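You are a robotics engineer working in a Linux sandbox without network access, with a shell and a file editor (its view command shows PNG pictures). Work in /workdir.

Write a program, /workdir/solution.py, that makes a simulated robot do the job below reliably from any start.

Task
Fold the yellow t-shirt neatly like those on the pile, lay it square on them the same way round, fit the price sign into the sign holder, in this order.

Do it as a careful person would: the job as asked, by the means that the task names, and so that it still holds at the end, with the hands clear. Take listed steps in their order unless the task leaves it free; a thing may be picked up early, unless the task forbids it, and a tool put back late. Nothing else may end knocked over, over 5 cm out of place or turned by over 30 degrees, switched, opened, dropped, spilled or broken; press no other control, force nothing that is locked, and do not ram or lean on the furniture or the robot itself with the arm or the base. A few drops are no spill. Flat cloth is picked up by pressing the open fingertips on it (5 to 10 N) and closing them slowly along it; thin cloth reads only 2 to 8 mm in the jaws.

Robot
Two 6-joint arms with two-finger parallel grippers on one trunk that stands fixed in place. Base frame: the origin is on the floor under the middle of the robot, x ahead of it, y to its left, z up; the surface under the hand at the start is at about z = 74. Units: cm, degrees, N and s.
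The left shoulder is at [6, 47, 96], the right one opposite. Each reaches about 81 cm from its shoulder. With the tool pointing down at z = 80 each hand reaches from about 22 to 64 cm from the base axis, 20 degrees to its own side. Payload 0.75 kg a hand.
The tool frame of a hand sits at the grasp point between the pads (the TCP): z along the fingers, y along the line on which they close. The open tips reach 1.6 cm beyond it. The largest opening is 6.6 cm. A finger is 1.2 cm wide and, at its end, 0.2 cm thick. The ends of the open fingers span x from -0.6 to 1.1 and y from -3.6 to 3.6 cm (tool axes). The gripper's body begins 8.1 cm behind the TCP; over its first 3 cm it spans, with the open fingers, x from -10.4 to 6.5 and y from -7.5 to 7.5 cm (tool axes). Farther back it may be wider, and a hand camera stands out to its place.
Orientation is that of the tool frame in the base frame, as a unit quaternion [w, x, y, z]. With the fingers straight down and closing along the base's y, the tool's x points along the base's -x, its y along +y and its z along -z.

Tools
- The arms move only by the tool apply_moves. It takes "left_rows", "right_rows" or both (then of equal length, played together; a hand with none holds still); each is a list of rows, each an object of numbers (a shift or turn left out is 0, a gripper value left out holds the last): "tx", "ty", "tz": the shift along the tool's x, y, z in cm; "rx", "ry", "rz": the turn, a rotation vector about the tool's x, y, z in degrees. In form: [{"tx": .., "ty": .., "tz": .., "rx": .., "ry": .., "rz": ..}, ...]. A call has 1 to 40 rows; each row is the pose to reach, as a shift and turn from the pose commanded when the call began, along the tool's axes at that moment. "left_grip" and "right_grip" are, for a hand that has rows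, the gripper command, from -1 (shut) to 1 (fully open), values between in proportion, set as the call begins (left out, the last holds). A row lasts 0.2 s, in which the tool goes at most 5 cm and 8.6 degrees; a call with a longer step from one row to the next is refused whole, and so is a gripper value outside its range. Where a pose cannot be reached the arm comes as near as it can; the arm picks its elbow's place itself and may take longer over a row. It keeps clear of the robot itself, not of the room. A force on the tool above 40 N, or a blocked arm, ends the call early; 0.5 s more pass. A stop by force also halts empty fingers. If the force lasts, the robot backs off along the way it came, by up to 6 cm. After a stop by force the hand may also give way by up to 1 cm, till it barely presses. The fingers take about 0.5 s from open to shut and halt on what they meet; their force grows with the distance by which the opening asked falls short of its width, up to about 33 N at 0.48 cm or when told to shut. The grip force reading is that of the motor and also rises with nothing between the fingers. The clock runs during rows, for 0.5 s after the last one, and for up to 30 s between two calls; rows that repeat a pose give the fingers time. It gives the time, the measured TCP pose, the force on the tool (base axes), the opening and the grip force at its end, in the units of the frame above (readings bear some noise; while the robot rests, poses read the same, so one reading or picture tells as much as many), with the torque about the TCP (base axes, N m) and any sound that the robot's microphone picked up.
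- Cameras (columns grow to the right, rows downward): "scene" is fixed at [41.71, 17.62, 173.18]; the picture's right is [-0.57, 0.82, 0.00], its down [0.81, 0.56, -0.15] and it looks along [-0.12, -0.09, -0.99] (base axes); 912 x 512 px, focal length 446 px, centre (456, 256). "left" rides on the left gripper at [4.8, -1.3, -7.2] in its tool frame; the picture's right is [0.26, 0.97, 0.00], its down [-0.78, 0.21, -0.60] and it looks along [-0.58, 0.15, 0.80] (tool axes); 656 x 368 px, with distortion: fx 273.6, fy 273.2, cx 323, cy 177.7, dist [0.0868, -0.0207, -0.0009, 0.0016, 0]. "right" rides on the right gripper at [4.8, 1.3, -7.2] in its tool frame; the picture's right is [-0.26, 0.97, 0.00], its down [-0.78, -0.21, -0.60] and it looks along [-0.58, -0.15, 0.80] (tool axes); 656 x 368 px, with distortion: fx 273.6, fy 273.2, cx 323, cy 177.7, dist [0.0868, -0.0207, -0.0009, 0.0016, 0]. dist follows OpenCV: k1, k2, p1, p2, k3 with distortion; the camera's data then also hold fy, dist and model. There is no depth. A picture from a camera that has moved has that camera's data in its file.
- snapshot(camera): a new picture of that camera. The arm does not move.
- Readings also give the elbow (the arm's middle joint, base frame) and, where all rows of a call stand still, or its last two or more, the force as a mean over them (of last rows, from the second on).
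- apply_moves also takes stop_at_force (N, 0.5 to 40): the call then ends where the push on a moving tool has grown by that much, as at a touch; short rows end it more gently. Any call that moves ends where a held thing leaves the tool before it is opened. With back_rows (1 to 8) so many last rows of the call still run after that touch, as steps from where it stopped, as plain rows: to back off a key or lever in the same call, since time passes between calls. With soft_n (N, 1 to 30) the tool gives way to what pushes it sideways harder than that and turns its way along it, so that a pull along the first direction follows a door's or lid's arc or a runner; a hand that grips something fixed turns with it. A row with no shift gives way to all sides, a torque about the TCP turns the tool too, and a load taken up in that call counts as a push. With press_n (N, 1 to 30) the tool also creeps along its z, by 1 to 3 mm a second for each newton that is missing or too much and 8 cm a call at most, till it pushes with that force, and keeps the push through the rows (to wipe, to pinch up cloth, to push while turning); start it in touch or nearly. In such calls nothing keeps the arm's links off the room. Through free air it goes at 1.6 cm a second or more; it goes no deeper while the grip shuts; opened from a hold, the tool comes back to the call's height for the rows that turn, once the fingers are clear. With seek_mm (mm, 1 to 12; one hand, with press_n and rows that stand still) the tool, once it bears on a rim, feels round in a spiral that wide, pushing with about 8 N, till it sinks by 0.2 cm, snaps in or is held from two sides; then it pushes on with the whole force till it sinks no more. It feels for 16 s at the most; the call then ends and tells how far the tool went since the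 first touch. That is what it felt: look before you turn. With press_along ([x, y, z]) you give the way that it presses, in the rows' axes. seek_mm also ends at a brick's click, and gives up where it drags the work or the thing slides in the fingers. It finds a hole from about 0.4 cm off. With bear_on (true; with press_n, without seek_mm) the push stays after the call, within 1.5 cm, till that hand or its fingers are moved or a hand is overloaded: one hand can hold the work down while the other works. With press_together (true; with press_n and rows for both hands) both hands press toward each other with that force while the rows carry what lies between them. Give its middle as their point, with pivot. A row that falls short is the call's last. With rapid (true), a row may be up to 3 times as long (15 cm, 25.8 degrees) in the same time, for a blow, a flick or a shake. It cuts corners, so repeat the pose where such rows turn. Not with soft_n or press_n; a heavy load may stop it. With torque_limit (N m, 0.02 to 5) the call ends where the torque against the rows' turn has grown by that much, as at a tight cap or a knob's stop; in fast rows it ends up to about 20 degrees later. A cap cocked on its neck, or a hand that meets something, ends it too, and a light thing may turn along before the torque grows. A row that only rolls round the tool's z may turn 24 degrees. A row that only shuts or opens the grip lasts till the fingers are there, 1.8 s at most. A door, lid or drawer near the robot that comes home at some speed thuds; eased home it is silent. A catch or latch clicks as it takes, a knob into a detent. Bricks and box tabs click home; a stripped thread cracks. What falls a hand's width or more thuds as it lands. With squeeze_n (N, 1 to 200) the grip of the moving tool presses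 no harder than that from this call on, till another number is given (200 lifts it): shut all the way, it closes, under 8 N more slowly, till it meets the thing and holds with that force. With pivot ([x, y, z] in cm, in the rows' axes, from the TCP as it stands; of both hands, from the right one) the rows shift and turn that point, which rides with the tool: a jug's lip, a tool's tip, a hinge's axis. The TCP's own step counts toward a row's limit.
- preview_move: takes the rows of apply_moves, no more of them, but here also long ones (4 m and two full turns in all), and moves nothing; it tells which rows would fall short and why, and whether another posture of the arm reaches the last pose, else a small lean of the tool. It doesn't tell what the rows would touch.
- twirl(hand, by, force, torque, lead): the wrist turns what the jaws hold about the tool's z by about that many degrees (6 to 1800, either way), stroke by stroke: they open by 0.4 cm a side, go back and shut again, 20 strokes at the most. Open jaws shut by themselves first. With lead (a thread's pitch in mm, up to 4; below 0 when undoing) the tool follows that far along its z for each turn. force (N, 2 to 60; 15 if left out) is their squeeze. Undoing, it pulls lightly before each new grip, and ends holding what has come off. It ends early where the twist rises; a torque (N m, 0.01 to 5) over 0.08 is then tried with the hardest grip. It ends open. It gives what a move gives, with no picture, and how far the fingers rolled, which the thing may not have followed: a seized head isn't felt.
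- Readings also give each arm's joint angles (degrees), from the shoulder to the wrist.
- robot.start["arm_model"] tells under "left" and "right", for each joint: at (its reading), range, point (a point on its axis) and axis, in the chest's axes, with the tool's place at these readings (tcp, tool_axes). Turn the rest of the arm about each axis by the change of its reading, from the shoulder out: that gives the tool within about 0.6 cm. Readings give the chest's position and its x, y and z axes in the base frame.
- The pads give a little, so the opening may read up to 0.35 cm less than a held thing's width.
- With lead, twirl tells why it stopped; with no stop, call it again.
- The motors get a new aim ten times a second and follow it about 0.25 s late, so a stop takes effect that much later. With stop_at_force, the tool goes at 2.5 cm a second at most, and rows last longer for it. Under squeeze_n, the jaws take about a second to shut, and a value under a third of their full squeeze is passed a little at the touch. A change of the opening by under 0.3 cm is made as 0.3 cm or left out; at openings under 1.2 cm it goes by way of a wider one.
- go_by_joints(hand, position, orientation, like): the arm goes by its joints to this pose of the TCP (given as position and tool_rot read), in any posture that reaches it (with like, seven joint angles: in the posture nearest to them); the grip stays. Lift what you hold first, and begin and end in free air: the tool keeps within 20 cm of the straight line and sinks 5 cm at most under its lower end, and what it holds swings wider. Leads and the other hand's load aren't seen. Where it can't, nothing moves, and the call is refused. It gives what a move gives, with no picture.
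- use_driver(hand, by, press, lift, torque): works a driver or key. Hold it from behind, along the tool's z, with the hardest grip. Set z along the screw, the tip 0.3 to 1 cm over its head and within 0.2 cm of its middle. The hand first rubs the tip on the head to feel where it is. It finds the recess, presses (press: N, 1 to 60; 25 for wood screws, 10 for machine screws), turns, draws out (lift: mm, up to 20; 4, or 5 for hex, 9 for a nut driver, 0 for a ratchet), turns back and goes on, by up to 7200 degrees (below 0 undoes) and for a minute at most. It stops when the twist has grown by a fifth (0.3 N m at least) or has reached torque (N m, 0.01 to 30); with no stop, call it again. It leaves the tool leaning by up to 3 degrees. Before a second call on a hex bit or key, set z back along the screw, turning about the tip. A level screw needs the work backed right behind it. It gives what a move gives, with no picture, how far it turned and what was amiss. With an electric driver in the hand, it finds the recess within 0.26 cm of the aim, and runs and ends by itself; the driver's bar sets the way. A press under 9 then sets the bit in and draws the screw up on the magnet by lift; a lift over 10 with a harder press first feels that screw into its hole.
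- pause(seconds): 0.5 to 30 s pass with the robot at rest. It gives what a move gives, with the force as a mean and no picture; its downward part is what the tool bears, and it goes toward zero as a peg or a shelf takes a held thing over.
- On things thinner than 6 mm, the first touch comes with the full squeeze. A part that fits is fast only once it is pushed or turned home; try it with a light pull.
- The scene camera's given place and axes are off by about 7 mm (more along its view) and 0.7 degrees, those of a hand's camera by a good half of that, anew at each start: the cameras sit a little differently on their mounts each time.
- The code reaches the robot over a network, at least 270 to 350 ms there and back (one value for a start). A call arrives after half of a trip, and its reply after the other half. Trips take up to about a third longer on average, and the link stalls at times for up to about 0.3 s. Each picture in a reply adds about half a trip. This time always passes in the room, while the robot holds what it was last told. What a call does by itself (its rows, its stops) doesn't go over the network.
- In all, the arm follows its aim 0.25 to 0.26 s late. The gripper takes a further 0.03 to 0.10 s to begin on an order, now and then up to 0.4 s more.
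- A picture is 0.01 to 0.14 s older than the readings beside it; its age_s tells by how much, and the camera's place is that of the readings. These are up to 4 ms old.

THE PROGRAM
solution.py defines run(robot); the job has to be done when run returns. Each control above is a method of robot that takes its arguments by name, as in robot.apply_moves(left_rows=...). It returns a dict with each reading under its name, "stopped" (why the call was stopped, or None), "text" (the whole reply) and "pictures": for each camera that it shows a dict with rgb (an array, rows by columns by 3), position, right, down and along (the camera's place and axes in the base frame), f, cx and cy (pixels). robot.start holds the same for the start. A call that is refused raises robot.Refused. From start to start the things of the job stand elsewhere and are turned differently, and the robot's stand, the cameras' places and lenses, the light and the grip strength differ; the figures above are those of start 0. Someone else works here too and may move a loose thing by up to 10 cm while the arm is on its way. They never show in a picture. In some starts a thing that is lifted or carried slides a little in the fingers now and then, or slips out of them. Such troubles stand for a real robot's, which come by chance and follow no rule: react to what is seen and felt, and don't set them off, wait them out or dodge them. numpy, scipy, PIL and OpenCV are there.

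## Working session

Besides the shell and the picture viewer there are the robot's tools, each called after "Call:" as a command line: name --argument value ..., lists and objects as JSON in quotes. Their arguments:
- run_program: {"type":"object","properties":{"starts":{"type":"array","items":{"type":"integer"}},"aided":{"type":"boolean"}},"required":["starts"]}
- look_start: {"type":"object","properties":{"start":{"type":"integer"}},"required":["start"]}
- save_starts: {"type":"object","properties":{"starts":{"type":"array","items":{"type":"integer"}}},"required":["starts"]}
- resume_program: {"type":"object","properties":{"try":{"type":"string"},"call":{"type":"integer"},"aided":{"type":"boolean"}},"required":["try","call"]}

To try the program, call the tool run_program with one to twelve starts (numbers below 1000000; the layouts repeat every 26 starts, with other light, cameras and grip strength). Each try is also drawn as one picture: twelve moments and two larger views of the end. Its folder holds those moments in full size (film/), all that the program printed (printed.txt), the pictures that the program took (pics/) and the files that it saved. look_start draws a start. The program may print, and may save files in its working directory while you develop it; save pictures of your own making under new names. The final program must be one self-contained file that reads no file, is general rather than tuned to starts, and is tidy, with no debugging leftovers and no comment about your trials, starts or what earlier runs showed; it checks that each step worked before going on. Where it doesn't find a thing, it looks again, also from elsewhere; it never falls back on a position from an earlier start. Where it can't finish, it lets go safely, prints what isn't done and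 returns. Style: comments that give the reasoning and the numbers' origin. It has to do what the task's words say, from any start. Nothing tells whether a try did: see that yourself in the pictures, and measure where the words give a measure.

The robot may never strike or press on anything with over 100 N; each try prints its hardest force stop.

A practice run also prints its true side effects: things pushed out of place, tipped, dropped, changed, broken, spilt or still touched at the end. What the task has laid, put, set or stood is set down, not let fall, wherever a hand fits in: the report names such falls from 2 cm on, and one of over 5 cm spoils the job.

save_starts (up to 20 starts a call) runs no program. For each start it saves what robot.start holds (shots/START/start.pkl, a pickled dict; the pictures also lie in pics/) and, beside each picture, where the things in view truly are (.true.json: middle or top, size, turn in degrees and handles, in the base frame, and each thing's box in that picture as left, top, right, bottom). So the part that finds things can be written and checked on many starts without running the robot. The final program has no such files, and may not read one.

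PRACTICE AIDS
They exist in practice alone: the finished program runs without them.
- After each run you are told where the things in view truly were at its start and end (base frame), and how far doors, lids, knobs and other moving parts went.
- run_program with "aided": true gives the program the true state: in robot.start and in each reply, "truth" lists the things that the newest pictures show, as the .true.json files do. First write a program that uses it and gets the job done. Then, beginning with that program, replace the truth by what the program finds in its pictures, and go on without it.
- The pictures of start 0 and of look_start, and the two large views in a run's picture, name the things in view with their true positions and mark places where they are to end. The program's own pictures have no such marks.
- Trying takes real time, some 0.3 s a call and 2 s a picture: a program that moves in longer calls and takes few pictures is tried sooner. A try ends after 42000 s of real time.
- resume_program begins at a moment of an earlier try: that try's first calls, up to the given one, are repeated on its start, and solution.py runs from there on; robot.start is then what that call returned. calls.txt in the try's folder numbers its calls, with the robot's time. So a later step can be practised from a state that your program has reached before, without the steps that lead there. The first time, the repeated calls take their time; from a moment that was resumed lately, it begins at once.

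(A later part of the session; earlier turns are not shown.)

```bash
cd /workdir && sed -n 330,640p src/p5.py
```

```text
        """Carry cloth through stages, each a point for each hand's fingertips. What a hand misses
        at one stage is made up for at the next, so that both keep level with each other."""
        arms, extra = self.arms, dict.fromkeys(HANDS, 0)
        for stage in stages:
            self.carry({hand: [pose(hand, point + extra[hand])] for hand, point in stage.items()}, step=2.5)
            extra = {hand: np.clip(extra[hand] + point - arms.tip(hand), -3.5, 3.5) for hand, point in stage.items()}
            log('   miss', *[arms.tip(hand) - point for hand, point in stage.items()])  #DEV
            self.peek()  #DEV

    def release(self, hands, jaws):
        self.arms.set_jaws(dict.fromkeys(hands, jaws))
        self.arms.lift(hands, 9, step=3)
        self.taken_at.clear()

    def leave_fold(self, outward):
        """Let go of a fold so that the open fingers stroke it flat as they leave it."""
        arms = self.arms
        arms.set_jaws(dict.fromkeys(HANDS, 2.5))
        arms.move({hand: [leaned(hand, point + 3.5 * outward + 0.9 * UP, turn, 0)] for hand, (point, turn) in arms.aimed.items()}, step=1.5)
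        self.release(HANDS, 2.5)

    def let_go(self):
        """Put whatever is held back where it was taken, and clear the hands."""
        arms = self.arms
        held = {hand: pose for hand, pose in self.taken_at.items()
                if arms.opening(hand) > HELD and arms.reply[hand + "_grip_force"] > 2}
        if held:
            arms.move({hand: [leaned(hand, at(point, max(arms.pose(hand)[0][2], point[2] + 5)), turn)]
                       for hand, (point, turn) in held.items()}, step=3)
            arms.move({hand: [(point + UP, turn)] for hand, (point, turn) in held.items()}, step=2, stop_at_force=15)
            self.release(list(held), 6.6)
        arms.park()

    def lift_heap(self):
        """Take the heap by both sleeves' ends, and draw them out of it."""
        for _ in range(4):
            spots = self.place_heap(self.room.pile)
            if self.hover(spots):
                break
        across = unit(spots["left"] - spots["right"])
        self.pinch({hand: Grip(spots[hand], heading_of(across), 4, -0.7 * side * across) for hand, side in SIDES.items()})
        # The heap's bulk lies on the shoulders, and would wrap round them if they were lifted
        # straight up. Drawn ahead, low and taut, they come out from under it. The right hand has
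        # to clear the pile.
        line = Place(spots["left"], -12)
        span = np.linalg.norm(spots["left"] - spots["right"])
        self.carry({"left": [carrying("left", line(ahead, 0, z), 15) for ahead, z in ((1, 79), (8, 82), (18, 88), (18, 96))],
                    "right": [carrying("right", line(ahead, -width, z), 15)
                              for ahead, width, z in ((1, span, 87), (8, span / 2 + 18, 89), (18, 42, 91), (18, 43, 96))]}, step=3)

    def find_sleeves(self, chest):
        """Where to pinch the sleeves that lie to both sides of that place; None if one offers no hold."""
        room, spots = self.room, {}
        for hand, side in SIDES.items():
            # Held nearer to the armpits, the shirt would tuck its shoulders under as it is spread.
            sleeve = chest.to_base(combinations(np.arange(-2.5, 4.5, 0.5), side * np.arange(14, SLEEVE - 0.5, 0.5), [TABLE + 0.7]))
            free = (room.pinch_room(hand, sleeve) > -2) & ~Chart.read(room.off_table, sleeve + 2 * side * chest.left)

            def end(view):
                # Well within the cloth, as far out as can be, and near the line through the chest.
                points = sleeve[free & np.all([view.sample("cloth", sleeve + way(heading)) > 0.5 for heading in range(0, 360, 60)], 0)]
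                own = chest.to_own(points)
                return points[(side * own[:, 1] - 0.3 * np.abs(own[:, 0])).argmax()] if len(points) > 8 else None

            spots[hand] = self.search(end, sleeve.mean(0)) if free.sum() > 8 else None
            log('SLEEVE', hand, free.sum(), None if spots[hand] is None else chest.to_own(spots[hand]))  #DEV
            if spots[hand] is None:
                return None
        return spots

    def spread_again(self, hem, chest):
        """Take the shirt up by its sleeves, which lie to both sides of that place, and spread it
        anew. False if they offer no hold."""
        spots = self.find_sleeves(chest)
        if spots is None or not self.hover(spots):
            return False
        self.pinch({hand: Grip(spots[hand], chest.heading + 90, 4, -0.5 * side * chest.left) for hand, side in SIDES.items()})
        # Cloth that lies across the pile takes 4 cm more for the way up and down.
        slack = 2 * (self.room.to_pile(chest.origin) < 0)
        self.carry({hand: [carrying(hand, at(spots[hand] + out * side * chest.left, z), 15) for out, z in ((0, 84), (slack, 96), (slack, 112))]
                    for hand, side in SIDES.items()}, step=3)
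        left, right = (chest.to_own(spots[hand])[1] for hand in HANDS)
        self.shake_out(Place(hem(0, (left + right) / 2), hem.heading), (left - right) / 2 + slack)
        return True

    def shake_out(self, hem, half_span):
        """Shake the shirt out as it hangs by its sleeves, and lay it down face up, its hem there."""
        arms, room, middle = self.arms, self.room, Place(hem(*SPREAD_FROM), hem.heading)

        def routes(*path):
            points = {hand: [middle(ahead, half_span * side, z) for ahead, z in path] for hand, side in SIDES.items()}
            return {hand: [carrying(hand, at(point, max(point[2], room.height(point, 3) + 4)), 15) for point in points[hand]]
                    for hand in HANDS}

        self.carry(routes((12, 117)))
        arms.play(routes(*[(ahead, 117) for ahead in (16, 18, 14, 9, 6, 10, 15, 18, 14, 10, 7, 5, 4, 3)]), rapid=True)
        self.carry(routes((0, 115)), hold=5)
        # The hem hangs 26 to 33 cm under the hands. It has to land early in either case, for cloth
        # that is still slack at the end falls back over the chest in a roll.
        self.carry(routes((-3, 109), (-1.5, 106), (1.5, 99.5), (9, 94), (26, 83), (29.5, 80)), step=3)
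        self.release(HANDS, 4)

    def over_seams(self, line):
        """Bring the hands over the side seams of the shirt that should lie at about that line.
        Gives the line as it is seen; None if the shirt doesn't lie flat."""
        for _ in range(5):
            line = self.search(lambda view: find_flat(view, line), line(-10))
            if line is None:
                break
            self.check_things()
            spots = {hand: line(0, SEAM * side) for hand, side in SIDES.items()}
            beyond = distance("right", spots["right"]) - 70
            if beyond > 2:
                shift = -line.left * (beyond + 1)
                if self.hover({"left": spots["right"]}):
                    self.tow(spots["right"], spots["right"] + shift)
                    line = Place(line.origin + shift, line.heading)
            elif self.hover(spots):
                return line
        return None

    def spread_and_double(self):
        """Spread the shirt out and double it. It is spread anew if it doesn't come to lie flat or
        is doubled awry, and put back where it was taken if a hand loses it."""
        hem = None
        for count in range(6):
            try:
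                if hem is None:
                    self.lift_heap()
                    _, place = self.room.flat_place()
                    log('FLAT PLAN', place)  #DEV
                    self.shake_out(place, SLEEVE)
                    hem = place
                line = self.over_seams(Place(hem(HALF), hem.heading))
                if line is None:
                    if not self.spread_again(hem, Place(hem(28.5, SPREAD_FROM[1]), hem.heading)):
                        break
                    continue
                fold = self.double(line)
                if count > 1 or self.lies_true(fold) or not self.spread_again(hem, Place(fold(11.5), fold.heading)):
                    return fold
            except Slip:
                log('SLIP')  #DEV
                self.let_go()
        raise Trouble("the shirt does not lie spread out")

    def lies_true(self, fold):
        """Whether the print is where it belongs for that fold. If it is over 2 cm short of there,
        the hem juts out beyond the collar; if it is askew, there is a pleat."""
        seen = self.search(lambda view: find_doubled(view, fold), fold(11))
        if self.force('doubled', 0):  #DEV
            return False  #DEV
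        return bool(seen) and fold.to_own(seen.origin)[0] > -2 and fold.gap(seen)[1] < 5

    def double(self, line):
        """Lift the shirt by its side seams, at that line across it, and lay it down doubled."""
        room = self.room
        # The left hand creeps ahead by 0.5 cm as it presses. Front and back together read 0.24 cm or
        # more; if it holds the front alone, the back sags and draws the left side into a pleat.
        headings = self.pinch({"left": Grip(line(-0.5, SEAM + 0.3), line.heading + 90, 3.5, 0.1 * line.ahead, thick=0.225),
                               "right": Grip(line(0, 0.3 - SEAM), line.heading + 90, 3.5, 0.4 * line.left, thick=0.16)})
        fold = Place(room.pile(*DOUBLED), room.pile.heading)
        log('DOUBLED PLAN', fold, room.pile)  #DEV

        def pose(hand, point, place=fold):
            # The hands turn with the shirt, lest they curl its sides.
            return carrying(hand, point, 35, headings[hand] + place.heading - line.heading - bearing(hand, point))

        def stages(place, *path):
            # The left side comes down beside the pile.
            return [{hand: place(along, SEAM * side + 0.3, PILE_TOP + z - 2.5 * (hand == "left")) for hand, side in SIDES.items()}
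                    for along, z in path]

        # Both halves must hang free, although a rising arm trails by 5 cm.
        self.carry({hand: [pose(hand, stage[hand], line) for stage in stages(line, (3, 11), (6, 34))] for hand in HANDS}, step=3.5)
        self.carry({hand: [pose(hand, point)] for hand, point in stages(fold, (TRAIL, 32))[0].items()}, step=3.5, hold=3)
        self.lead(stages(fold, (TRAIL, 26), (TRAIL, 20), (TRAIL - 6, 16), (12, 9.5), (5.5, 4), (3, 2.3), (0.8, 1.8)), pose)
        self.leave_fold(-fold.ahead)
        return fold

    def level_halves(self, planned):
        """Stroke the doubled shirt's upper half along, till its neck is level with the hem and both
        have the pile under them. Gives the fold as it is seen then, and the hem's overhang."""
        for count in range(3):
            fold = self.search(lambda view: find_doubled(view, planned), planned(11))
            if fold is None:
                raise Trouble("the shirt does not lie neatly doubled")
            overhang = hem_overhang(self.last_view, fold, planned)
            # The pile's top falls away from 10 cm beyond its middle on, and a finger has to rest 0.5 cm short of the neck.
            spare = 10.7 - self.room.pile.to_own(fold(NECK, -CREASE))[0]
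            log('LEVEL', count, overhang, spare)  #DEV
            length = np.clip(min(overhang - 0.3, spare), -2.5, 2.5)
            if count == 2 or (abs(length) < 1.1 and spare > -0.4):
                return fold, overhang
            self.stroke(fold, length)

    def stroke(self, fold, length):
        self.drag("right", fold(10.3 + np.copysign(3.3, length), -CREASE, PILE_TOP + 0.6), length * fold.ahead, 0)

    def has_hem(self, fold):
        """Raise the right hand in an arc about the left one. If it holds the hem as well as the
        shoulder, that draws the hem's left corner in, and bare table shows where it lay."""
        arms = self.arms
        point, turn = arms.aimed["right"]
        corner = fold.to_base(combinations(np.arange(17, 25, 0.25), np.arange(9, 20, 0.25), [TABLE]))
        corner = corner[self.scene().sample("cloth", corner) > 0.5]
        self.carry({"right": [leaned("right", point + UP * z - fold.ahead * back, turn) for z, back in ((5, 0.5), (10, 2))]}, step=2.5)  #DEV
        log('HEM0', len(corner) / 16, np.sum(self.scene().sample("table", corner) > 0.5) / 16, arms.opening("right"), arms.pose("right")[0] - point)  #DEV
        self.carry({"right": [leaned("right", point + UP * z - fold.ahead * back, turn) for z, back in ((10, 2), (13, 3.8))]}, step=2.5)
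        bared = np.sum(self.scene().sample("table", corner) > 0.5) / 16
        log('HEM', len(corner) / 16, bared, arms.opening("right"), arms.pose("right")[0] - point)  #DEV
        if bared > 1.2 or len(corner) / 16 < 10:
            return True
        self.carry({"right": [(point + UP * z - fold.ahead * back, turn) for z, back in ((7, 1.5), (3, 0.7), (0.6, 0.7))]}, step=2)
        return False

    def take_crease(self, planned):
        """Pinch the doubled shirt at both ends of its right crease. Gives how far along the pile
        each hand has to set its pinch down, and the hands' headings."""
        arms, pile = self.arms, self.room.pile
        for _ in range(4):
            fold, overhang = self.level_halves(planned)
            neck = Place(fold(NECK), fold.heading)
            neck = find_collar(self.last_view, neck, PILE_TOP + 1.4) or neck
            # Nearer to the pile's rounded end, the left hand's fingers would push the pile away.
            inset = max(NEAR_PINCH + 0.6 * overhang, -9.2 - pile.to_own(fold(0, -CREASE))[0])
            spots = {"right": neck(FAR_PINCH - NECK, -CREASE), "left": fold(inset, -CREASE)}
            if self.hover(spots):
                break
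        # The jaws close across the crease, which forms it. Fingers that both rest on the top sheets
        # leave the hem behind; so the right hand is turned and rolled till one bears on the hem.
        # The other one keeps 1 cm clear of the collar, which it would drag along.
        far = Grip(spots["right"], fold.heading + 33, 5.4, -0.5 * fold.ahead, 35, 6)
        # A thin hold at the fold lets the lower half sag into a pleat.
        near = Grip(spots["left"], fold.heading - 15, 4, 0.9 * fold.ahead, 45, thick=0.225)
        good, far = far, self.spoil(far)  #DEV
        headings = self.pinch({"right": far, "left": near})
        far = good  #DEV
        spots = {hand: arms.tip(hand) for hand in HANDS}
        log('HELD AT', *[fold.to_own(self.arms.tip(hand)) for hand in HANDS], *[pile.to_own(self.arms.tip(hand)) for hand in HANDS], headings)  #DEV
        # A new pinch gathers cloth from the right only, lest it take the collar off the middle.
        again = far._replace(spot=far.spot - 0.3 * fold.ahead - 1.1 * fold.left, jaws=4.4, roll=9)
        for _ in range(2):
            if self.has_hem(fold):
                break
            arms.set_jaws({"right": again.jaws})
            headings.update(self.pinch({"right": again}))
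            spots["right"] = arms.tip("right")
        shift = np.clip(-LAID - pile.to_own(spots["left"])[0], -1.5, 0.5)
        return {hand: pile.to_own(spot)[0] + shift for hand, spot in spots.items()}, headings

    def lay(self, along, headings):
        """Hang the doubled shirt from its right crease and lay it on the pile in a Z."""
        pile, near = self.room.pile, self.arms.tip("left")
        # A hand that twisted would pleat the cloth. Both only lean, away from each other; the left
        # one keeps the nearer to its arm's plane the more the arm is stretched, lest the forearm roll over.
        aside = 6 + 30 * ramp(distance("left", near), 72, 60)
        leans = {"left": 50 * way(max(headings["left"] - 45, bearing("left", near) - aside) - 90),
                 "right": 35 * way(headings["right"] - 5 - 90)}

        def pose(hand, point):
            return leaned(hand, carrying(hand, point)[0], Rot.from_rotvec(leans[hand], degrees=True) * aim(headings[hand]))

        def stages(*path):
            # The fold's end hangs lower and farther right than the collar's. The left hand makes up
            # for that, which swings the lower edge toward it; so both hands keep ahead while high.
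            extra = {"left": vec(1.6, 0.6, 1.0), "right": vec(1.6, 0, 0)}
            return [{hand: pile(*vec(along[hand], left, PILE_TOP + z) + extra[hand] * ramp(z, 2, 10.8)) for hand in HANDS}
                    for left, z in path]

        self.carry({hand: [pose(hand, at(self.arms.tip(hand), PILE_TOP + 13))] for hand in HANDS}, step=2.5, hold=1)
        self.carry({hand: [pose(hand, stage[hand]) for stage in stages((-1, 25), (-6.5, 38))] for hand in HANDS}, step=3.5, hold=2)
        # The left sleeve and flap go down leftward, and are drawn on a little, which smooths them.
        self.lead(stages((-6.5, 33), (-6.5, 27.5), (-1.5, 22.2), (3, 17.3), (7, 17.3), (11, 17.3), (10.6, 13.2))
                  # The front goes back over them, while the right flap trails under it.
                  + stages((8, 12.3), (4, 10), (-3, 5), (-5.9, 2.9), (-5.9, 2.9)), pose)
        self.leave_fold(-pile.left)

    def square_packet(self):
        """See that the folded shirt lies square on the pile. If need be, slide it there by its top;
        only once, for the fingers dent it."""
        pile = self.room.pile

        def look():
            return self.find("folded shirt's print", lambda view: find_packet(view, pile), pile.origin)

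        packet = look()
        if not pile.near(packet, 1.7, 9):
            hand = min(HANDS, key=lambda hand: distance(hand, packet.origin))
            self.drag(hand, packet(0, 0, STACK_TOP - 0.7), pile.origin - packet.origin, pile.heading - packet.heading)
            packet = look()
            state(self, 'squared', pile)  #DEV
        if not pile.near(packet, 2.5, 10) or jutting(self.last_view, pile) > 2.5:
            raise Trouble("the shirt does not lie neatly folded and square on the pile")

    def fold_shirt(self):
        room = self.room
        cost, stroke = room.plan(self.home)
        # The sign is moved out of the way if that helps much, or at all when room is scarce.
        if room.with_things(sign=room.sign_aside()).plan(self.home)[0] < cost - (4 if cost < 20 else 0.5):
            self.stand_sign_aside(self.pick_sign())
            cost, stroke = room.plan(self.home)
        if stroke:
            self.place_heap(stroke.pile)
        self.bring_pile()
        self.lay(*self.take_crease(self.spread_and_double()))
        state(self, 'laid', room.pile)  #DEV
        self.inspect()  #DEV
        self.square_packet()
```

```bash
cd /workdir && ls /tmp/src_049 && diff -r /tmp/src_049 src; cat src/p6.py; cat src/dev.py; cat dev/e31.py
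```

```text
dev.py
p1.py
p2.py
p3.py
p4.py
p5.py
p6.py
diff -r /tmp/src_049/dev.py src/dev.py
61a62
> Job.spoil=lambda s,g:g
diff -r /tmp/src_049/p1.py src/p1.py
38,40c38,40
< NEAR_PINCH, FAR_PINCH = 2.4, 19.8   # from the cross fold to the left and the right hand's pinch
< TRAIL = 25.1                    # the doubled shirt is laid over this way, so that it trails flat
< DOUBLED = (-10.6, CREASE - 4.7)  # its fold's middle on the pile: both pinches have the pile under them
---
> NEAR_PINCH, FAR_PINCH = 2.2, 19.8   # from the cross fold to the left and the right hand's pinch
> TRAIL = 25.5                    # the doubled shirt is laid over this way, so that it trails flat
> DOUBLED = (-11.0, CREASE - 4.7)  # its fold's middle on the pile: both pinches have the pile under them
diff -r /tmp/src_049/p3.py src/p3.py
445a446,465
> def hem_overhang(view, fold, planned):
>     """How far the doubled shirt's hem reaches beyond its neck, at the right crease.
> 
>     Three things tell it, and their median counts: the hem's edge beside the shoulder, if it is in
>     view; the fold's edge, and the place where the fold was laid down, which both lie about 0.7 cm
>     nearer to the print for each cm of overhang.
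>     """
>     def edge(start, end, lefts):
>         """Where bright cloth begins, on the way from start to end."""
>         steps = np.linspace(start, end, 70)
>         points = fold.to_base(combinations(steps, lefts, [PILE_TOP + 0.5]))
>         bright = (view.sample("cloth", points) * np.exp(view.sample("light", points))).reshape(len(steps), -1).mean(1)
>         return None if np.isnan(bright).any() else steps[(bright[6:] - bright[:-6]).argmax() + 3]
> 
>     hem, crease = edge(NECK + 4, NECK - 4, np.arange(-12.5, -10.5, 0.25)), edge(-3.5, 3, np.arange(-11, -5, 0.5))
>     cues = [0 if hem is None else hem - NECK, 0 if crease is None else (crease - 0.3) / 0.7, (fold.to_own(planned.origin)[0] - 0.3) / 0.7]
>     log('OVERHANG', np.array(cues))  #DEV
>     return np.median(cues)
> 
> 
diff -r /tmp/src_049/p5.py src/p5.py
489c489
<         headings = self.pinch({"left": Grip(line(-0.5, SEAM + 0.3), line.heading + 90, 3.5, -0.3 * line.ahead, thick=0.225),
---
>         headings = self.pinch({"left": Grip(line(-0.5, SEAM + 0.3), line.heading + 90, 3.5, 0.1 * line.ahead, thick=0.225),
509a510,528
>     def level_halves(self, planned):
>         """Stroke the doubled shirt's upper half along, till its neck is level with the hem and both
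>         have the pile under them. Gives the fold as it is seen then, and the hem's overhang."""
>         for count in range(3):
>             fold = self.search(lambda view: find_doubled(view, planned), planned(11))
>             if fold is None:
>                 raise Trouble("the shirt does not lie neatly doubled")
>             overhang = hem_overhang(self.last_view, fold, planned)
>             # The pile's top falls away from 10 cm beyond its middle on, and a finger has to rest 0.5 cm short of the neck.
>             spare = 10.7 - self.room.pile.to_own(fold(NECK, -CREASE))[0]
>             log('LEVEL', count, overhang, spare)  #DEV
>             length = np.clip(min(overhang - 0.3, spare), -2.5, 2.5)
>             if count == 2 or (abs(length) < 1.1 and spare > -0.4):
>                 return fold, overhang
>             self.stroke(fold, length)
> 
>     def stroke(self, fold, length):
>         self.drag("right", fold(10.3 + np.copysign(3.3, length), -CREASE, PILE_TOP + 0.6), length * fold.ahead, 0)
> 
516,517c535,538
<         corner = corner[self.last_view.sample("cloth", corner) > 0.5]
<         self.carry({"right": [leaned("right", point + UP * z - fold.ahead * back, turn) for z, back in ((5, 0.5), (10, 2))]}, step=2.5)
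---
>         corner = corner[self.scene().sample("cloth", corner) > 0.5]
>         self.carry({"right": [leaned("right", point + UP * z - fold.ahead * back, turn) for z, back in ((5, 0.5), (10, 2))]}, step=2.5)  #DEV
>         log('HEM0', len(corner) / 16, np.sum(self.scene().sample("table", corner) > 0.5) / 16, arms.opening("right"), arms.pose("right")[0] - point)  #DEV
>         self.carry({"right": [leaned("right", point + UP * z - fold.ahead * back, turn) for z, back in ((10, 2), (13, 3.8))]}, step=2.5)
520,521c541
<         # The corner may be out of view, but the thickness tells too: the shoulder alone reads 0.33 at most.
<         if bared > 1.2 or arms.opening("right") > 0.335:
---
>         if bared > 1.2 or len(corner) / 16 < 10:
523c543
<         self.carry({"right": [(point + UP * z - fold.ahead * back, turn) for z, back in ((4, 0.5), (0.6, 0))]}, step=2)
---
>         self.carry({"right": [(point + UP * z - fold.ahead * back, turn) for z, back in ((7, 1.5), (3, 0.7), (0.6, 0.7))]}, step=2)
526c546
<     def take_crease(self, fold):
---
>     def take_crease(self, planned):
531,533c551
<             fold = self.search(lambda view: find_doubled(view, fold), fold(11))
<             if fold is None:
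<                 raise Trouble("the shirt does not lie neatly doubled")
---
>             fold, overhang = self.level_halves(planned)
537c555
<             inset = max(NEAR_PINCH, -9.2 - pile.to_own(fold(0, -CREASE))[0])
---
>             inset = max(NEAR_PINCH + 0.6 * overhang, -9.2 - pile.to_own(fold(0, -CREASE))[0])
544c562
<         far = Grip(spots["right"], fold.heading + 33, 5.4, -1.2 * fold.ahead, 35, 6)
---
>         far = Grip(spots["right"], fold.heading + 33, 5.4, -0.5 * fold.ahead, 35, 6)
546a565
>         good, far = far, self.spoil(far)  #DEV
547a567
>         far = good  #DEV
550,553c570,576
<         # Each new pinch gathers more cloth and takes the collar off the middle, so there is just one.
<         if not self.has_hem(fold):
<             arms.set_jaws({"right": far.jaws})
<             headings.update(self.pinch({"right": far._replace(spot=far.spot + 0.5 * fold.ahead - 0.3 * fold.left)}))
---
>         # A new pinch gathers cloth from the right only, lest it take the collar off the middle.
>         again = far._replace(spot=far.spot - 0.3 * fold.ahead - 1.1 * fold.left, jaws=4.4, roll=9)
>         for _ in range(2):
>             if self.has_hem(fold):
>                 break
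>             arms.set_jaws({"right": again.jaws})
>             headings.update(self.pinch({"right": again}))

    # ------------------------------------------------------------ the sign

    def sign_grip(self, place):
        """The tool's turn for a sign at that place: in its plane, tipped just enough for the holder."""
        holder = self.room.holder
        tilt = next((tilt for tilt in range(0, 45, 5) if posture("right", holder(0, 0, 85), aim(holder.heading, tilt))[0] > 1), 45)
        return aim(place.heading, tilt)

    def close_view(self, place):
        """The right hand's view of a place, from where its open fingers frame it."""
        turn = self.sign_grip(place)
        back = 2 + 3 * np.linalg.norm(turn.apply(UP)[:2])         # a tipped hand looks farther ahead
        point, turn = leaned("right", place(-back, 0, 84.5), turn, 0.5)
        if np.linalg.norm(self.arms.pose("right")[0] - point) > 25:
            self.arms.go("right", leaned("right", at(point, 95), turn))
        self.arms.go("right", leaned("right", point + UP * 3, turn), jaws=6.6)
        self.arms.settle("right", (point, turn), tries=2, step=2, hold=1)
        return self.hand_view("right")

    def straddle(self, place, floor):
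        """Bring the open fingertips down on both sides of a sign that stands on that floor, to
        half its height. False if they meet something on the way."""
        arms, pose = self.arms, (place(0, 0, floor + SIGN_HIGH / 2 + TIP), self.sign_grip(place))
        arms.settle("right", (pose[0] + UP * 5, pose[1]), tries=2, step=2, jaws=4.5)
        return arms.creep("right", pose, (3.3, 1.5, 0, 0), stop_at_force=18) and np.linalg.norm(pose[0] - arms.pose("right")[0]) < 1

    def shut_on_sign(self):
        self.arms.set_jaws({"right": 0})
        self.taken_at["right"] = self.arms.pose("right")

    def rise(self):
        """Draw the hand straight up, by just enough to clear the sign or the holder."""
        self.arms.creep("right", self.arms.pose("right"), (1.2, 1.6, 2.6, 4.2))

    def leave_sign(self):
        """Open the jaws a little, so that the sign comes to rest but can't topple. Then clear it."""
        arms = self.arms
        for more in (0.6, 2.5):
            arms.set_jaws({"right": arms.opening("right") + more})
        self.rise()
        arms.lift(["right"], 4)
        self.taken_at.clear()

    def holds_sign(self, width=SIGN_THICK):
        return abs(self.arms.opening("right") - width) < 0.45

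    def find_sign_again(self):
        room = self.room
        room.sign = self.find("sign", lambda view: find_sign(view, room.holder), room.sign.origin, room.holder(-10), room.holder(10))
        log('SIGN', room.sign)  #DEV

    def take_sign(self, sign, floor):
        """Lift the sign that stands there. Gives the grip: its foot and turn in the tool's frame;
        None if it isn't held."""
        if self.straddle(sign, floor):
            self.shut_on_sign()
            point, turn = self.arms.pose("right")
            upright = aim(heading_of(turn.apply([0, 1, 0])) - 90)
            foot = sign(0, 0, floor) - point
            foot -= upright.apply([0, 1, 0]) * (foot @ upright.apply([0, 1, 0]))     # the jaws centre it
            if self.holds_sign():
                self.rise()
            if self.holds_sign():
                return turn.inv().apply(foot), turn.inv() * upright
        self.leave_sign()
        return None

    def pick_sign(self):
        """Take the sign from the table by its top. Gives the grip."""
        room = self.room
        for _ in range(8):
            view = self.close_view(room.sign)
            sign, look = fit_closely(view, room.sign, SIGN_TOP_LOOK, FALLEN_SIGN_LOOK)
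            if look is FALLEN_SIGN_LOOK:
                self.stand_sign_up(top_edge(view, sign))
            elif look is SIGN_TOP_LOOK:
                grip = self.take_sign(Place(sign.origin, nearest_turn(sign.heading, room.holder.heading)), TABLE)
                if grip:
                    return grip
            self.find_sign_again()
        raise Trouble("the sign cannot be picked up")

    def stand_sign_up(self, lying):
        """Take the fallen sign across its width, and stand it aside with the hand tipped the other
        way. Where the arm has no room for that, the sign is laid there with its top toward the arm."""
        arms, room = self.arms, self.room
        goal, options = room.sign_aside(), []
        for tilt, roll in combinations(range(-30, 51, 5), (0, 180)):
            point, turn = touching(lying(1, 0, TABLE + 0.1), lying.heading + 180, tilt)
            point = point + UP * max(TABLE + 0.1 - point[2] + TIP * np.cos(np.radians(tilt)), 0)
            pick = (point, turn * Rot.from_euler("z", roll, degrees=True))
            foot, ease = lying(-SIGN_HIGH / 2, 0, TABLE + SIGN_THICK / 2) - point, room.ease(pick)
            for upright, yaw in combinations((0, 1), range(0, 360, 20)) if ease > 0 else ():
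                change = Rot.from_euler("z", yaw, degrees=True) * Rot.from_rotvec(-90 * upright * lying.left, degrees=True)
                put = (goal(0, 0, TABLE + SIGN_THICK / 2 * (1 - upright)) - change.apply(foot), change * pick[1])
                spare, askew = min(ease, room.ease(put)), abs(wrap(lying.heading + yaw + 180 - bearing("right", goal.origin)))
                if spare > 0:
                    options.append((min(spare, 1.5) + (3 if upright else -askew / 30) - change.magnitude() / 5, len(options), pick, put))
        if not options:
            raise Trouble("the fallen sign lies out of reach")
        pick, put = max(options)[2:]
        log('STAND UP', pick[0], pick[1].apply(UP), put[0], put[1].apply(UP))  #DEV
        arms.touch_down({"right": pick}, {"right": 6.6})
        self.shut_on_sign()
        # If the jaws tip the sign onto its side, the same move still brings its top up.
        if self.holds_sign(SIGN_WIDE) or self.holds_sign():
            arms.go("right", *[leaned("right", at(point, 84), turn, 0.5) for point, turn in (pick, put)], step=3)
            self.set_down(put)
            room.sign = goal
        else:
            self.release(["right"], 6.6)

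    def set_down(self, pose):
        """Lower the sign till it rests on the table, with the hand in about this pose, and let go."""
        arms = self.arms
        arms.creep("right", pose, (3, 1.5, 0.5), stop_at_force=14)
        arms.press("right", 4)
        # A sign that has slid in the fingers lands early, by half its height at most.
        if arms.pose("right")[0][2] > pose[0][2] + SIGN_HIGH / 2:
            raise Trouble("the arm cannot set the sign down")
        self.leave_sign()

    @staticmethod
    def sign_pose(place, z, grip):
        """The tool's pose that puts the held sign's foot at that place and height."""
        foot, upright = grip
        turn = aim(place.heading) * upright.inv()
        return at(place.origin, z) - turn.apply(foot), turn

    def stand_sign_aside(self, grip):
        """Stand the held sign on a free part of the table, and see that it stays."""
        place = self.room.sign_aside()
        self.arms.go("right", self.sign_pose(place, HOLDER_TOP + 4, grip), step=3)
        if self.holds_sign():
            self.set_down(self.sign_pose(place, TABLE, grip))
        self.room.sign = place
        self.find_sign_again()

    def insert_sign(self, slot, grip):
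        """Lower the sign into the slot, feeling round for it if the sign lands on the rim.
        True if it has sunk in."""
        arms = self.arms

        def depth():
            point, turn = arms.pose("right")
            log('FOOT', point + turn.apply(grip[0]))  #DEV
            return HOLDER_TOP - (point + turn.apply(grip[0]))[2]

        arms.go("right", self.sign_pose(slot, HOLDER_TOP + 4, grip), step=3)
        if not self.holds_sign():
            return False
        arms.creep("right", self.sign_pose(slot, HOLDER_TOP, grip), (2.5, 1.4, 0.6, 0.1, -0.3))
        arms.play({"right": [arms.aimed["right"]] * 10}, **arms.pressing("right", 3))
        if depth() < 1 and self.holds_sign():
            arms.play({"right": [arms.aimed["right"]] * 8}, seek_mm=5, **arms.pressing("right", 4))
        # The soft arm may be bent against the slot's side, and would spring back on letting go.
        arms.play({"right": [arms.aimed["right"]] * 8}, soft_n=1)
        return self.holds_sign() and depth() > 0.65

    def sign_is_home(self, slot):
        """Look at the sign in its holder, and right it between the jaws if it leans."""
        for _ in range(3):
            view = self.close_view(slot)
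            slot, top = fit_closely(view, slot, HOLDER_LOOK)[0] or slot, fit_closely(view, slot, SEATED_SIGN_LOOK)[0]
            log('SEATED', top and slot.to_own(top.origin))  #DEV
            # Upright, its top is within 0.45 cm of the slot's middle. It is 0.6 cm or more off if
            # the sign has a corner caught on the rim, or leans sideways in the slot's play.
            if top and np.all(np.abs(slot.to_own(top.origin)[:2]) < (0.55, 0.5)):
                return True
            if self.straddle(slot, SLOT_FLOOR):
                self.arms.set_jaws({"right": SIGN_THICK + 0.2})
            self.leave_sign()
        return False

    def fit_sign(self):
        room = self.room
        self.find_sign_again()
        # After a miss the aim is varied by what the look at the holder may be off.
        for count, offset in enumerate([(0, 0), (0, 0), (-0.3, 0.2), (0.3, -0.2), (-0.3, -0.2), (0.3, 0.2)]):
            slot = fit_closely(self.close_view(room.holder), room.holder, HOLDER_LOOK)[0] or room.holder
            grip = self.pick_sign()
            if self.insert_sign(Place(slot(*offset), slot.heading), grip):
                self.leave_sign()
                room.sign = slot
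                if self.sign_is_home(slot):
                    return
                if count > 2:
                    raise Trouble("the sign looks askew in its holder")
                grip = self.take_sign(slot, SLOT_FLOOR)
            else:
                self.rise()
            if grip and self.holds_sign():
                self.stand_sign_aside(grip)
            else:
                self.find_sign_again()
        raise Trouble("the sign does not go into the slot")

    # ------------------------------------------------------------ the whole

    def attempt(self, what, step):
        """Carry out a step and clear the hands. If it fails, say what is not done, and why."""
        try:
            step()
        except (Trouble, self.robot.Refused) as trouble:
            print(f"Not done: {what}; {trouble}.")
            log('TROUBLE', trouble)  #DEV
            return False
        finally:
            self.let_go()
        return True


def run(robot):
    job = Job(robot)
    if job.attempt("any part of the job", job.survey):
        # The pile goes back to its place, and the sign into its holder, even if the fold fails.
        done = [job.attempt("folding the t-shirt onto the pile", job.fold_shirt),
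                job.attempt("pushing the pile back", job.push_pile),
                job.attempt("fitting the price sign", job.fit_sign),
                # The sign may have stood in the way of a push.
                job.attempt("leaving the pile in its place", job.return_pile)]
        if all(done):
            print("Done: the t-shirt lies folded on the pile, and the price sign is in its holder.")

import time, pickle, sys
_F=open('log.txt','w'); _T0=time.time(); _N=[0]
def log(*a): print(*[np.round(x,2) if isinstance(x,(np.ndarray,float)) else x for x in a],file=_F,flush=True)
Place.__repr__=lambda s:'(%.1f %.1f h%.1f)'%(s.origin[0],s.origin[1],s.heading)
def _note(s,hands):
    L=s.reply; f=sys._getframe(1)
    while isinstance(f.f_locals.get('self'),Arms) and f.f_code.co_name not in('park',): f=f.f_back
    extra=[l[:150] for l in L['text'].split('\n') if l and not l.startswith(('clock','left_','right_','chest','stops so far')) and 'joints allow' not in l]
    log(f"[{_N[0]} {f.f_code.co_name} t={L['clock']} w={time.time()-_T0:.0f}]",' | '.join(f"{h[0]} {np.round(L[h+'_position'],1)} e{np.round(s.lag(h),1)} F{np.round(L[h+'_ft_force']).astype(int)} o{L[h+'_opening']} g{L[h+'_grip_force']} q{np.round(L[h+'_joint angles'][3:]).astype(int)}" for h in hands),extra or '')
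Arms.note=_note
def balls(q): return np.array([(0,0,.8,q[0]),(0,0,-2,q[1]),(0,0,-5,q[2])]+[(0,y,-q[3],q[4]) for y in np.linspace(-q[5],q[5],5)]+[(-q[6],y,-q[7],q[8]) for y in(-1,1)]+[(-5,0,-11,q[9]),(q[10],0,-q[11],q[12])]+[(0,0,-z,q[13]) for z in(13,16,19,22)])
BS=[balls([.8,1.5,2.2,9.5,2,5.5,8.2,8.5,2.5,2,4.5,9,2,3.]),balls([0.8,1.2,2.1,8.4,1.5,5.1,8.4,11.,1.2,1.9,4.2,9.,1.7,4.9])]
def gap(a,b):
    return min((np.linalg.norm((a[0]+a[1].apply(B[:,:3]))[:,None]-(b[0]+b[1].apply(B[:,:3])),axis=-1)-B[:,3][:,None]-B[:,3]).min() for B in BS)
_play=Arms.play
def play(self,rows,*a,**k):
    for h,p in rows.items():
        m=min(posture(h,*q)[0] for q in p)
        if m<0: log('   REACH',_N[0]+1,h,round(m,1))
    n=len(next(iter(rows.values()))); g=[gap(*[rows[h][i] if h in rows else self.aimed[h] for h in HANDS]) for i in range(0,n,2)]
    if min(g)<1: log('   GAP',_N[0]+1,round(min(g),1),int(np.argmin(g))*2,n)
    return _play(self,rows,*a,**k)
Arms.play=play
TRUTH={}
class Spy:
    def __init__(s,r): s.r=r; s.start=r.start; s.Refused=r.Refused; s.keep(r.start); s.saved=[]; s.last=r.start
    def keep(s,res):
        T={}
        for t in res.get('truth') or []: T.setdefault(t['name'],[]).append(t)
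        TRUTH.update(T); return T
    def __getattr__(s,k):
        def f(**a):
            res=getattr(s.r,k)(**a); _N[0]+=1
            if 'left_position' in res: s.last=res
            if k=='snapshot':
                T=s.keep(res); s.saved.append({'n':_N[0],'camera':a['camera'],'truth':T,**{q:v for q,v in s.last.items() if q not in('pictures','truth','text')}}); pickle.dump(s.saved,open('snaps.pkl','wb'))
                log('  snap',_N[0],a['camera'],*([('own',t['own_corners'],t['neck'],t['top_z']) for t in T.get('yellow t-shirt',[])] if a['camera']=='scene' else [(t['centre'],t['yaw'],t['tilt']) for t in T.get('price sign',[])]),*[(t['centre'][:2],t['yaw']+90) for t in T.get('folded yellow t-shirt',[])])
            return res
        return f
_run=run
def run(robot):
    try: main(Spy(robot))
    except Exception as e:
        import traceback; log(traceback.format_exc()); print('EXC',repr(e)[:200])
def cheat(self,spots,cloth):
    t=TRUTH.get('yellow t-shirt')
    if t:
        o=np.array(t[0]['own_corners'])*vec(1,1,0); log('TIPS %.1f %.1f'%(np.linalg.norm(spots['right']-o[2]),np.linalg.norm(spots['left']-o[3])))
    return spots
Job.cheat=cheat
Job.force=lambda s,what,count:False
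def rel(P):
    t=TRUTH.get('yellow t-shirt')
    if not t: return
    t=t[0]; c=P.to_own(np.array(t['corners']))[:,:2]; c=c[np.argsort(np.arctan2(c[:,1],c[:,0]))]
    log('   REL',P.to_own(np.array(t['own_corners']+[t['neck']]))[:,:2].ravel().round(1).tolist(),c.ravel().round(1).tolist(),t['top_z'])
def state(j,tag,P=None):
    v=next(j.views()); log('STATE',tag,TRUTH.get('yellow t-shirt',[0])[0])
    if P: rel(P)
    return v
Job.spoil=lambda s,g:g

Job.inspect=lambda s:None
Job.peek=lambda s:None
def main(robot): _run(robot)
```

```bash
cd /workdir && cat dev/cal1.py; echo ------; cat dev/cal4.py; echo -----; cat dev/ce.py; ls /tmp/cal.pkl; ls runs | awk -F_ '{print $1}' | sort | uniq -c | tail -12
```

```text
"""collect sightings + landmarks from DEV runs -> /tmp/cal.pkl"""
import sys,pickle,os; sys.path.insert(0,'/workdir/dev')
from pk import *
D=[]; seen=set()
for run in ['050','048','046','045','044','043']:
  for d in sorted(glob.glob(f'runs/{run}_start*')):
    n=int(d.split('start')[1])
    if n in seen: continue
    try: L=open(d+'/log.txt').read().split('\n'); S=pickle.load(open(d+'/snaps.pkl','rb'))
    except FileNotFoundError: continue
    seen.add(n)
    fs=sorted(glob.glob(d+'/pics/*_scene.png')); sc=[s for s in S if s['camera']=='scene']; off=len(fs)-len(sc)
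    ic=next(i for i,l in enumerate(L) if l.startswith('CAL')); k=sum(bool(re.match(r'  snap \d+ scene',l)) for l in L[:ic])
    c=nums(L[ic]); err=(np.array(c[1:4]),Rot.from_rotvec(c[4:7],degrees=True))
    p0=load(fs[off]); empty=View(p0); sight=[]
    for j in range(1,k):
        v=View(load(fs[off+j])); s=sc[j]
        for h in HANDS:
            w,x,y,z=s[h+'_tool_rot']; point,turn=np.array(s[h+'_position'],float),Rot.from_quat([x,y,z,w]); tip=point+TIP*turn.apply(UP)
            o=fingertip_offset(v,empty,tip,turn.apply(UP))
            if o is not None: sight.append((h,(point,turn),v.project(tip+o),np.array(s[h+'_joint angles']),j))
    i=next(i for i,l in enumerate(L) if l.startswith('SURVEY')); q=nums(L[i]); T={}
    for s in S:
        if s['n']<=max(int(l.split()[1]) for l in L[:i] if re.match(r'  snap \d+',l)): T.update(s['truth'])
    cam=Camera(p0,*err); marks={}
    if 'sign holder' in T: marks['holder']=(cam.project(vec(q[0],q[1],75.6)),at(T['sign holder'][0]['top'],75.6))
    if 'price sign' in T: marks['sign']=(cam.project(vec(q[3],q[4],77.5)),at(T['price sign'][0]['centre'],77.5))
    if 'folded yellow t-shirt' in T: marks['pile']=(cam.project(vec(q[6],q[7],77)),at(np.mean([t['centre'] for t in T['folded yellow t-shirt']],0),77))
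    p0.pop('rgb'); D.append(dict(run=run,n=n,pic=p0,sight=sight,marks=marks,cal=c))
    print(run,n,n%26,len(sight),int(c[0]),np.round(p0['position']),round(p0['f']),*[np.round(np.array(q[3*i:3*i+2])-marks[m][1][:2],1) for i,m in enumerate(('holder','sign','pile')) if m in marks])
pickle.dump(D,open('/tmp/cal.pkl','wb'))
------
import sys,pickle,os; sys.path.insert(0,'/workdir/dev')
from cal3 import *
np.set_printoptions(precision=2,suppress=True,linewidth=240,sign=' ',floatmode='fixed')
if not os.path.exists('/tmp/cal_b.pkl'):
    for n,d in D.items():
        p0,F=frames(n); empty=View(p0); d['bg']=[]
        for h,(p,t),px,q,j in d['sight']:
            tip=p+TIP*t.apply(UP); ray=np.array([*((px-empty.centre)/empty.focal),1])@empty.axes; seen=empty.position+ray*(tip[2]-empty.position[2])/ray[2]
            g=Place(seen,bearing(h,seen)).to_base(combinations(np.arange(0,1.3,.15),np.arange(-1,1.1,.15),[tip[2]]))
            d['bg'].append(np.nanmean(empty.sample('grey',g)))
    pickle.dump(D,open('/tmp/cal_b.pkl','wb'))
D=pickle.load(open('/tmp/cal_b.pkl','rb'))
def tp(h,read,e):
    p,t=read; ax=way(bearing(h,p)-90)
    p,t=swung((p,t),p-HAND*t.apply(UP),ax,e[4]); p=p-way(bearing(h,p))*HAND*np.radians(e[4])
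    return true_pose(h,(p,t),e[:4])
def jac(d,S):
    def f(x):
        cam=Camera(d['pic'],x[:3],Rot.from_rotvec(x[3:6],degrees=True)); E=dict(zip(HANDS,x[6:].reshape(2,5))); o=[]
        for h,read,px,q,j in S:
            p,t=tp(h,read,E[h]); tip=p+TIP*t.apply(UP); o.append((cam.project(tip)-px)/cam.focal*(cam.position-tip)[2])
        for m in ('holder','sign','pile'):
            px,P=d['marks'][m]; ray=np.array([*((px-cam.centre)/cam.focal),1])@cam.axes; o.append((cam.position+ray*(P[2]-cam.position[2])/ray[2]-P)[:2])
        return np.concatenate(o)
    c=np.array(d['cal']); x0=np.r_[c[1:11],0,c[11:15],0]; f0=f(x0); J=np.stack([(f(x0+0.01*e)-f0)/0.01 for e in np.eye(16)],1)
    return f0-J@x0,J
LIN={n:jac(d,d['sight']) for n,d in D.items()}
def solve(n,bg,sp,sxy,sn=0.15):
    d=D[n]; f0,J=LIN[n]; keep=np.repeat(np.array(d['bg'])<bg,2); A,b=J[:-6][keep],f0[:-6][keep]
    Pm=np.diag(1/np.r_[.6,.6,1,.6,.6,.6,1.3,.6,sxy,sxy,sp,1.3,.6,sxy,sxy,sp]); Pm[7,6]=Pm[12,11]=3.2/.6
    w=np.ones(len(b))
    for _ in range(8):
        x=np.linalg.lstsq(np.r_[Pm,A*w[:,None]/sn],np.r_[np.zeros(16),-b*w/sn],rcond=None)[0]
        r=((A@x+b)/sn).reshape(-1,2); w=np.repeat((1+(r**2).sum(1)/9)**-0.3,2)
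    return x,(f0[-6:]+J[-6:]@x).reshape(3,2),np.sqrt(np.mean(r**2))*sn
if __name__=='__main__':
  print(np.sort(np.concatenate([d['bg'] for d in D.values()]))[-60:])
  for bg in (2,0.25,0.1):
    for sp in (0.01,0.7,1.5,3):
      for sxy in (0.15,0.3):
        R=[solve(n,bg,sp,sxy) for n in D]; E=np.array([r[1] for r in R]); m=E[:,[0,2]].mean(1)
        print(bg,sp,sxy,'mean',m.mean(0),'sd',m.std(0),'max',np.abs(m).max(0),'res %.2f'%np.mean([r[2] for r in R]))
  for n in sorted(D,key=lambda n:n%26):
    x,e,r=solve(n,.25,1.5,.2); e0=solve(n,2,.01,.3)[1]; print('%2d %3d'%(n%26,n),e0[[0,2]].mean(0),e[[0,2]].mean(0),x[6:11],x[11:],'%.2f'%r)
-----
"""camera error at the holder, sign, pile after calibration (DEV logs)"""
import sys,pickle; sys.path.insert(0,'/workdir/dev')
from pk import *
np.set_printoptions(precision=2,suppress=True,linewidth=240,sign=' ',floatmode='fixed')
R=np.load('/tmp/xr.npy'); out=[]
for run in sys.argv[1:]:
  for d in sorted(glob.glob(f'runs/{run}_start*')):
    try: L=open(d+'/log.txt').read().split('\n'); S=pickle.load(open(d+'/snaps.pkl','rb'))
    except FileNotFoundError: continue
    i=next(i for i,l in enumerate(L) if l.startswith('SURVEY')); q=nums(L[i]); n=max(int(l.split()[1]) for l in L[:i] if re.match(r'  snap \d+ scene',l))
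    T=[s for s in S if s['n']==n][0]['truth']
    g=lambda k:np.array(T[k][0]['centre'][:2]) if k in T and 'centre' in T[k][0] else np.full(2,np.nan)
    e=[np.array(q[0:2])-g('sign holder'),np.array(q[3:5])-g('price sign'),np.array(q[6:8])-np.mean([t['centre'][:2] for t in T.get('folded yellow t-shirt',[{'centre':[np.nan]*2}])],0)]
    r=R[(R[:,0]==int(run))&(R[:,1]==int(d.split('start')[1]))]
    if not len(r): continue
    r=r[0]; a=way(r[2])[:2]
    cal=nums(next(l for l in L if l.startswith('CAL')))
    print(run,d.split('start')[1].ljust(3),*e,'along %5.2f'%(-e[0]@a),'v',r[5:7],'neck %.1f'%r[22],np.array(cal[1:7]))
    out.append([*e[0],*e[1],*e[2],-e[0]@a,*r[5:7],r[22]])
out=np.array(out); print(np.nanmean(out,0),np.nanstd(out,0))
/tmp/cal.pkl
     10 038
     12 039
     12 040
     12 041
     12 043
     12 044
     12 045
     12 046
     12 047
     12 048
     12 049
     12 050
```

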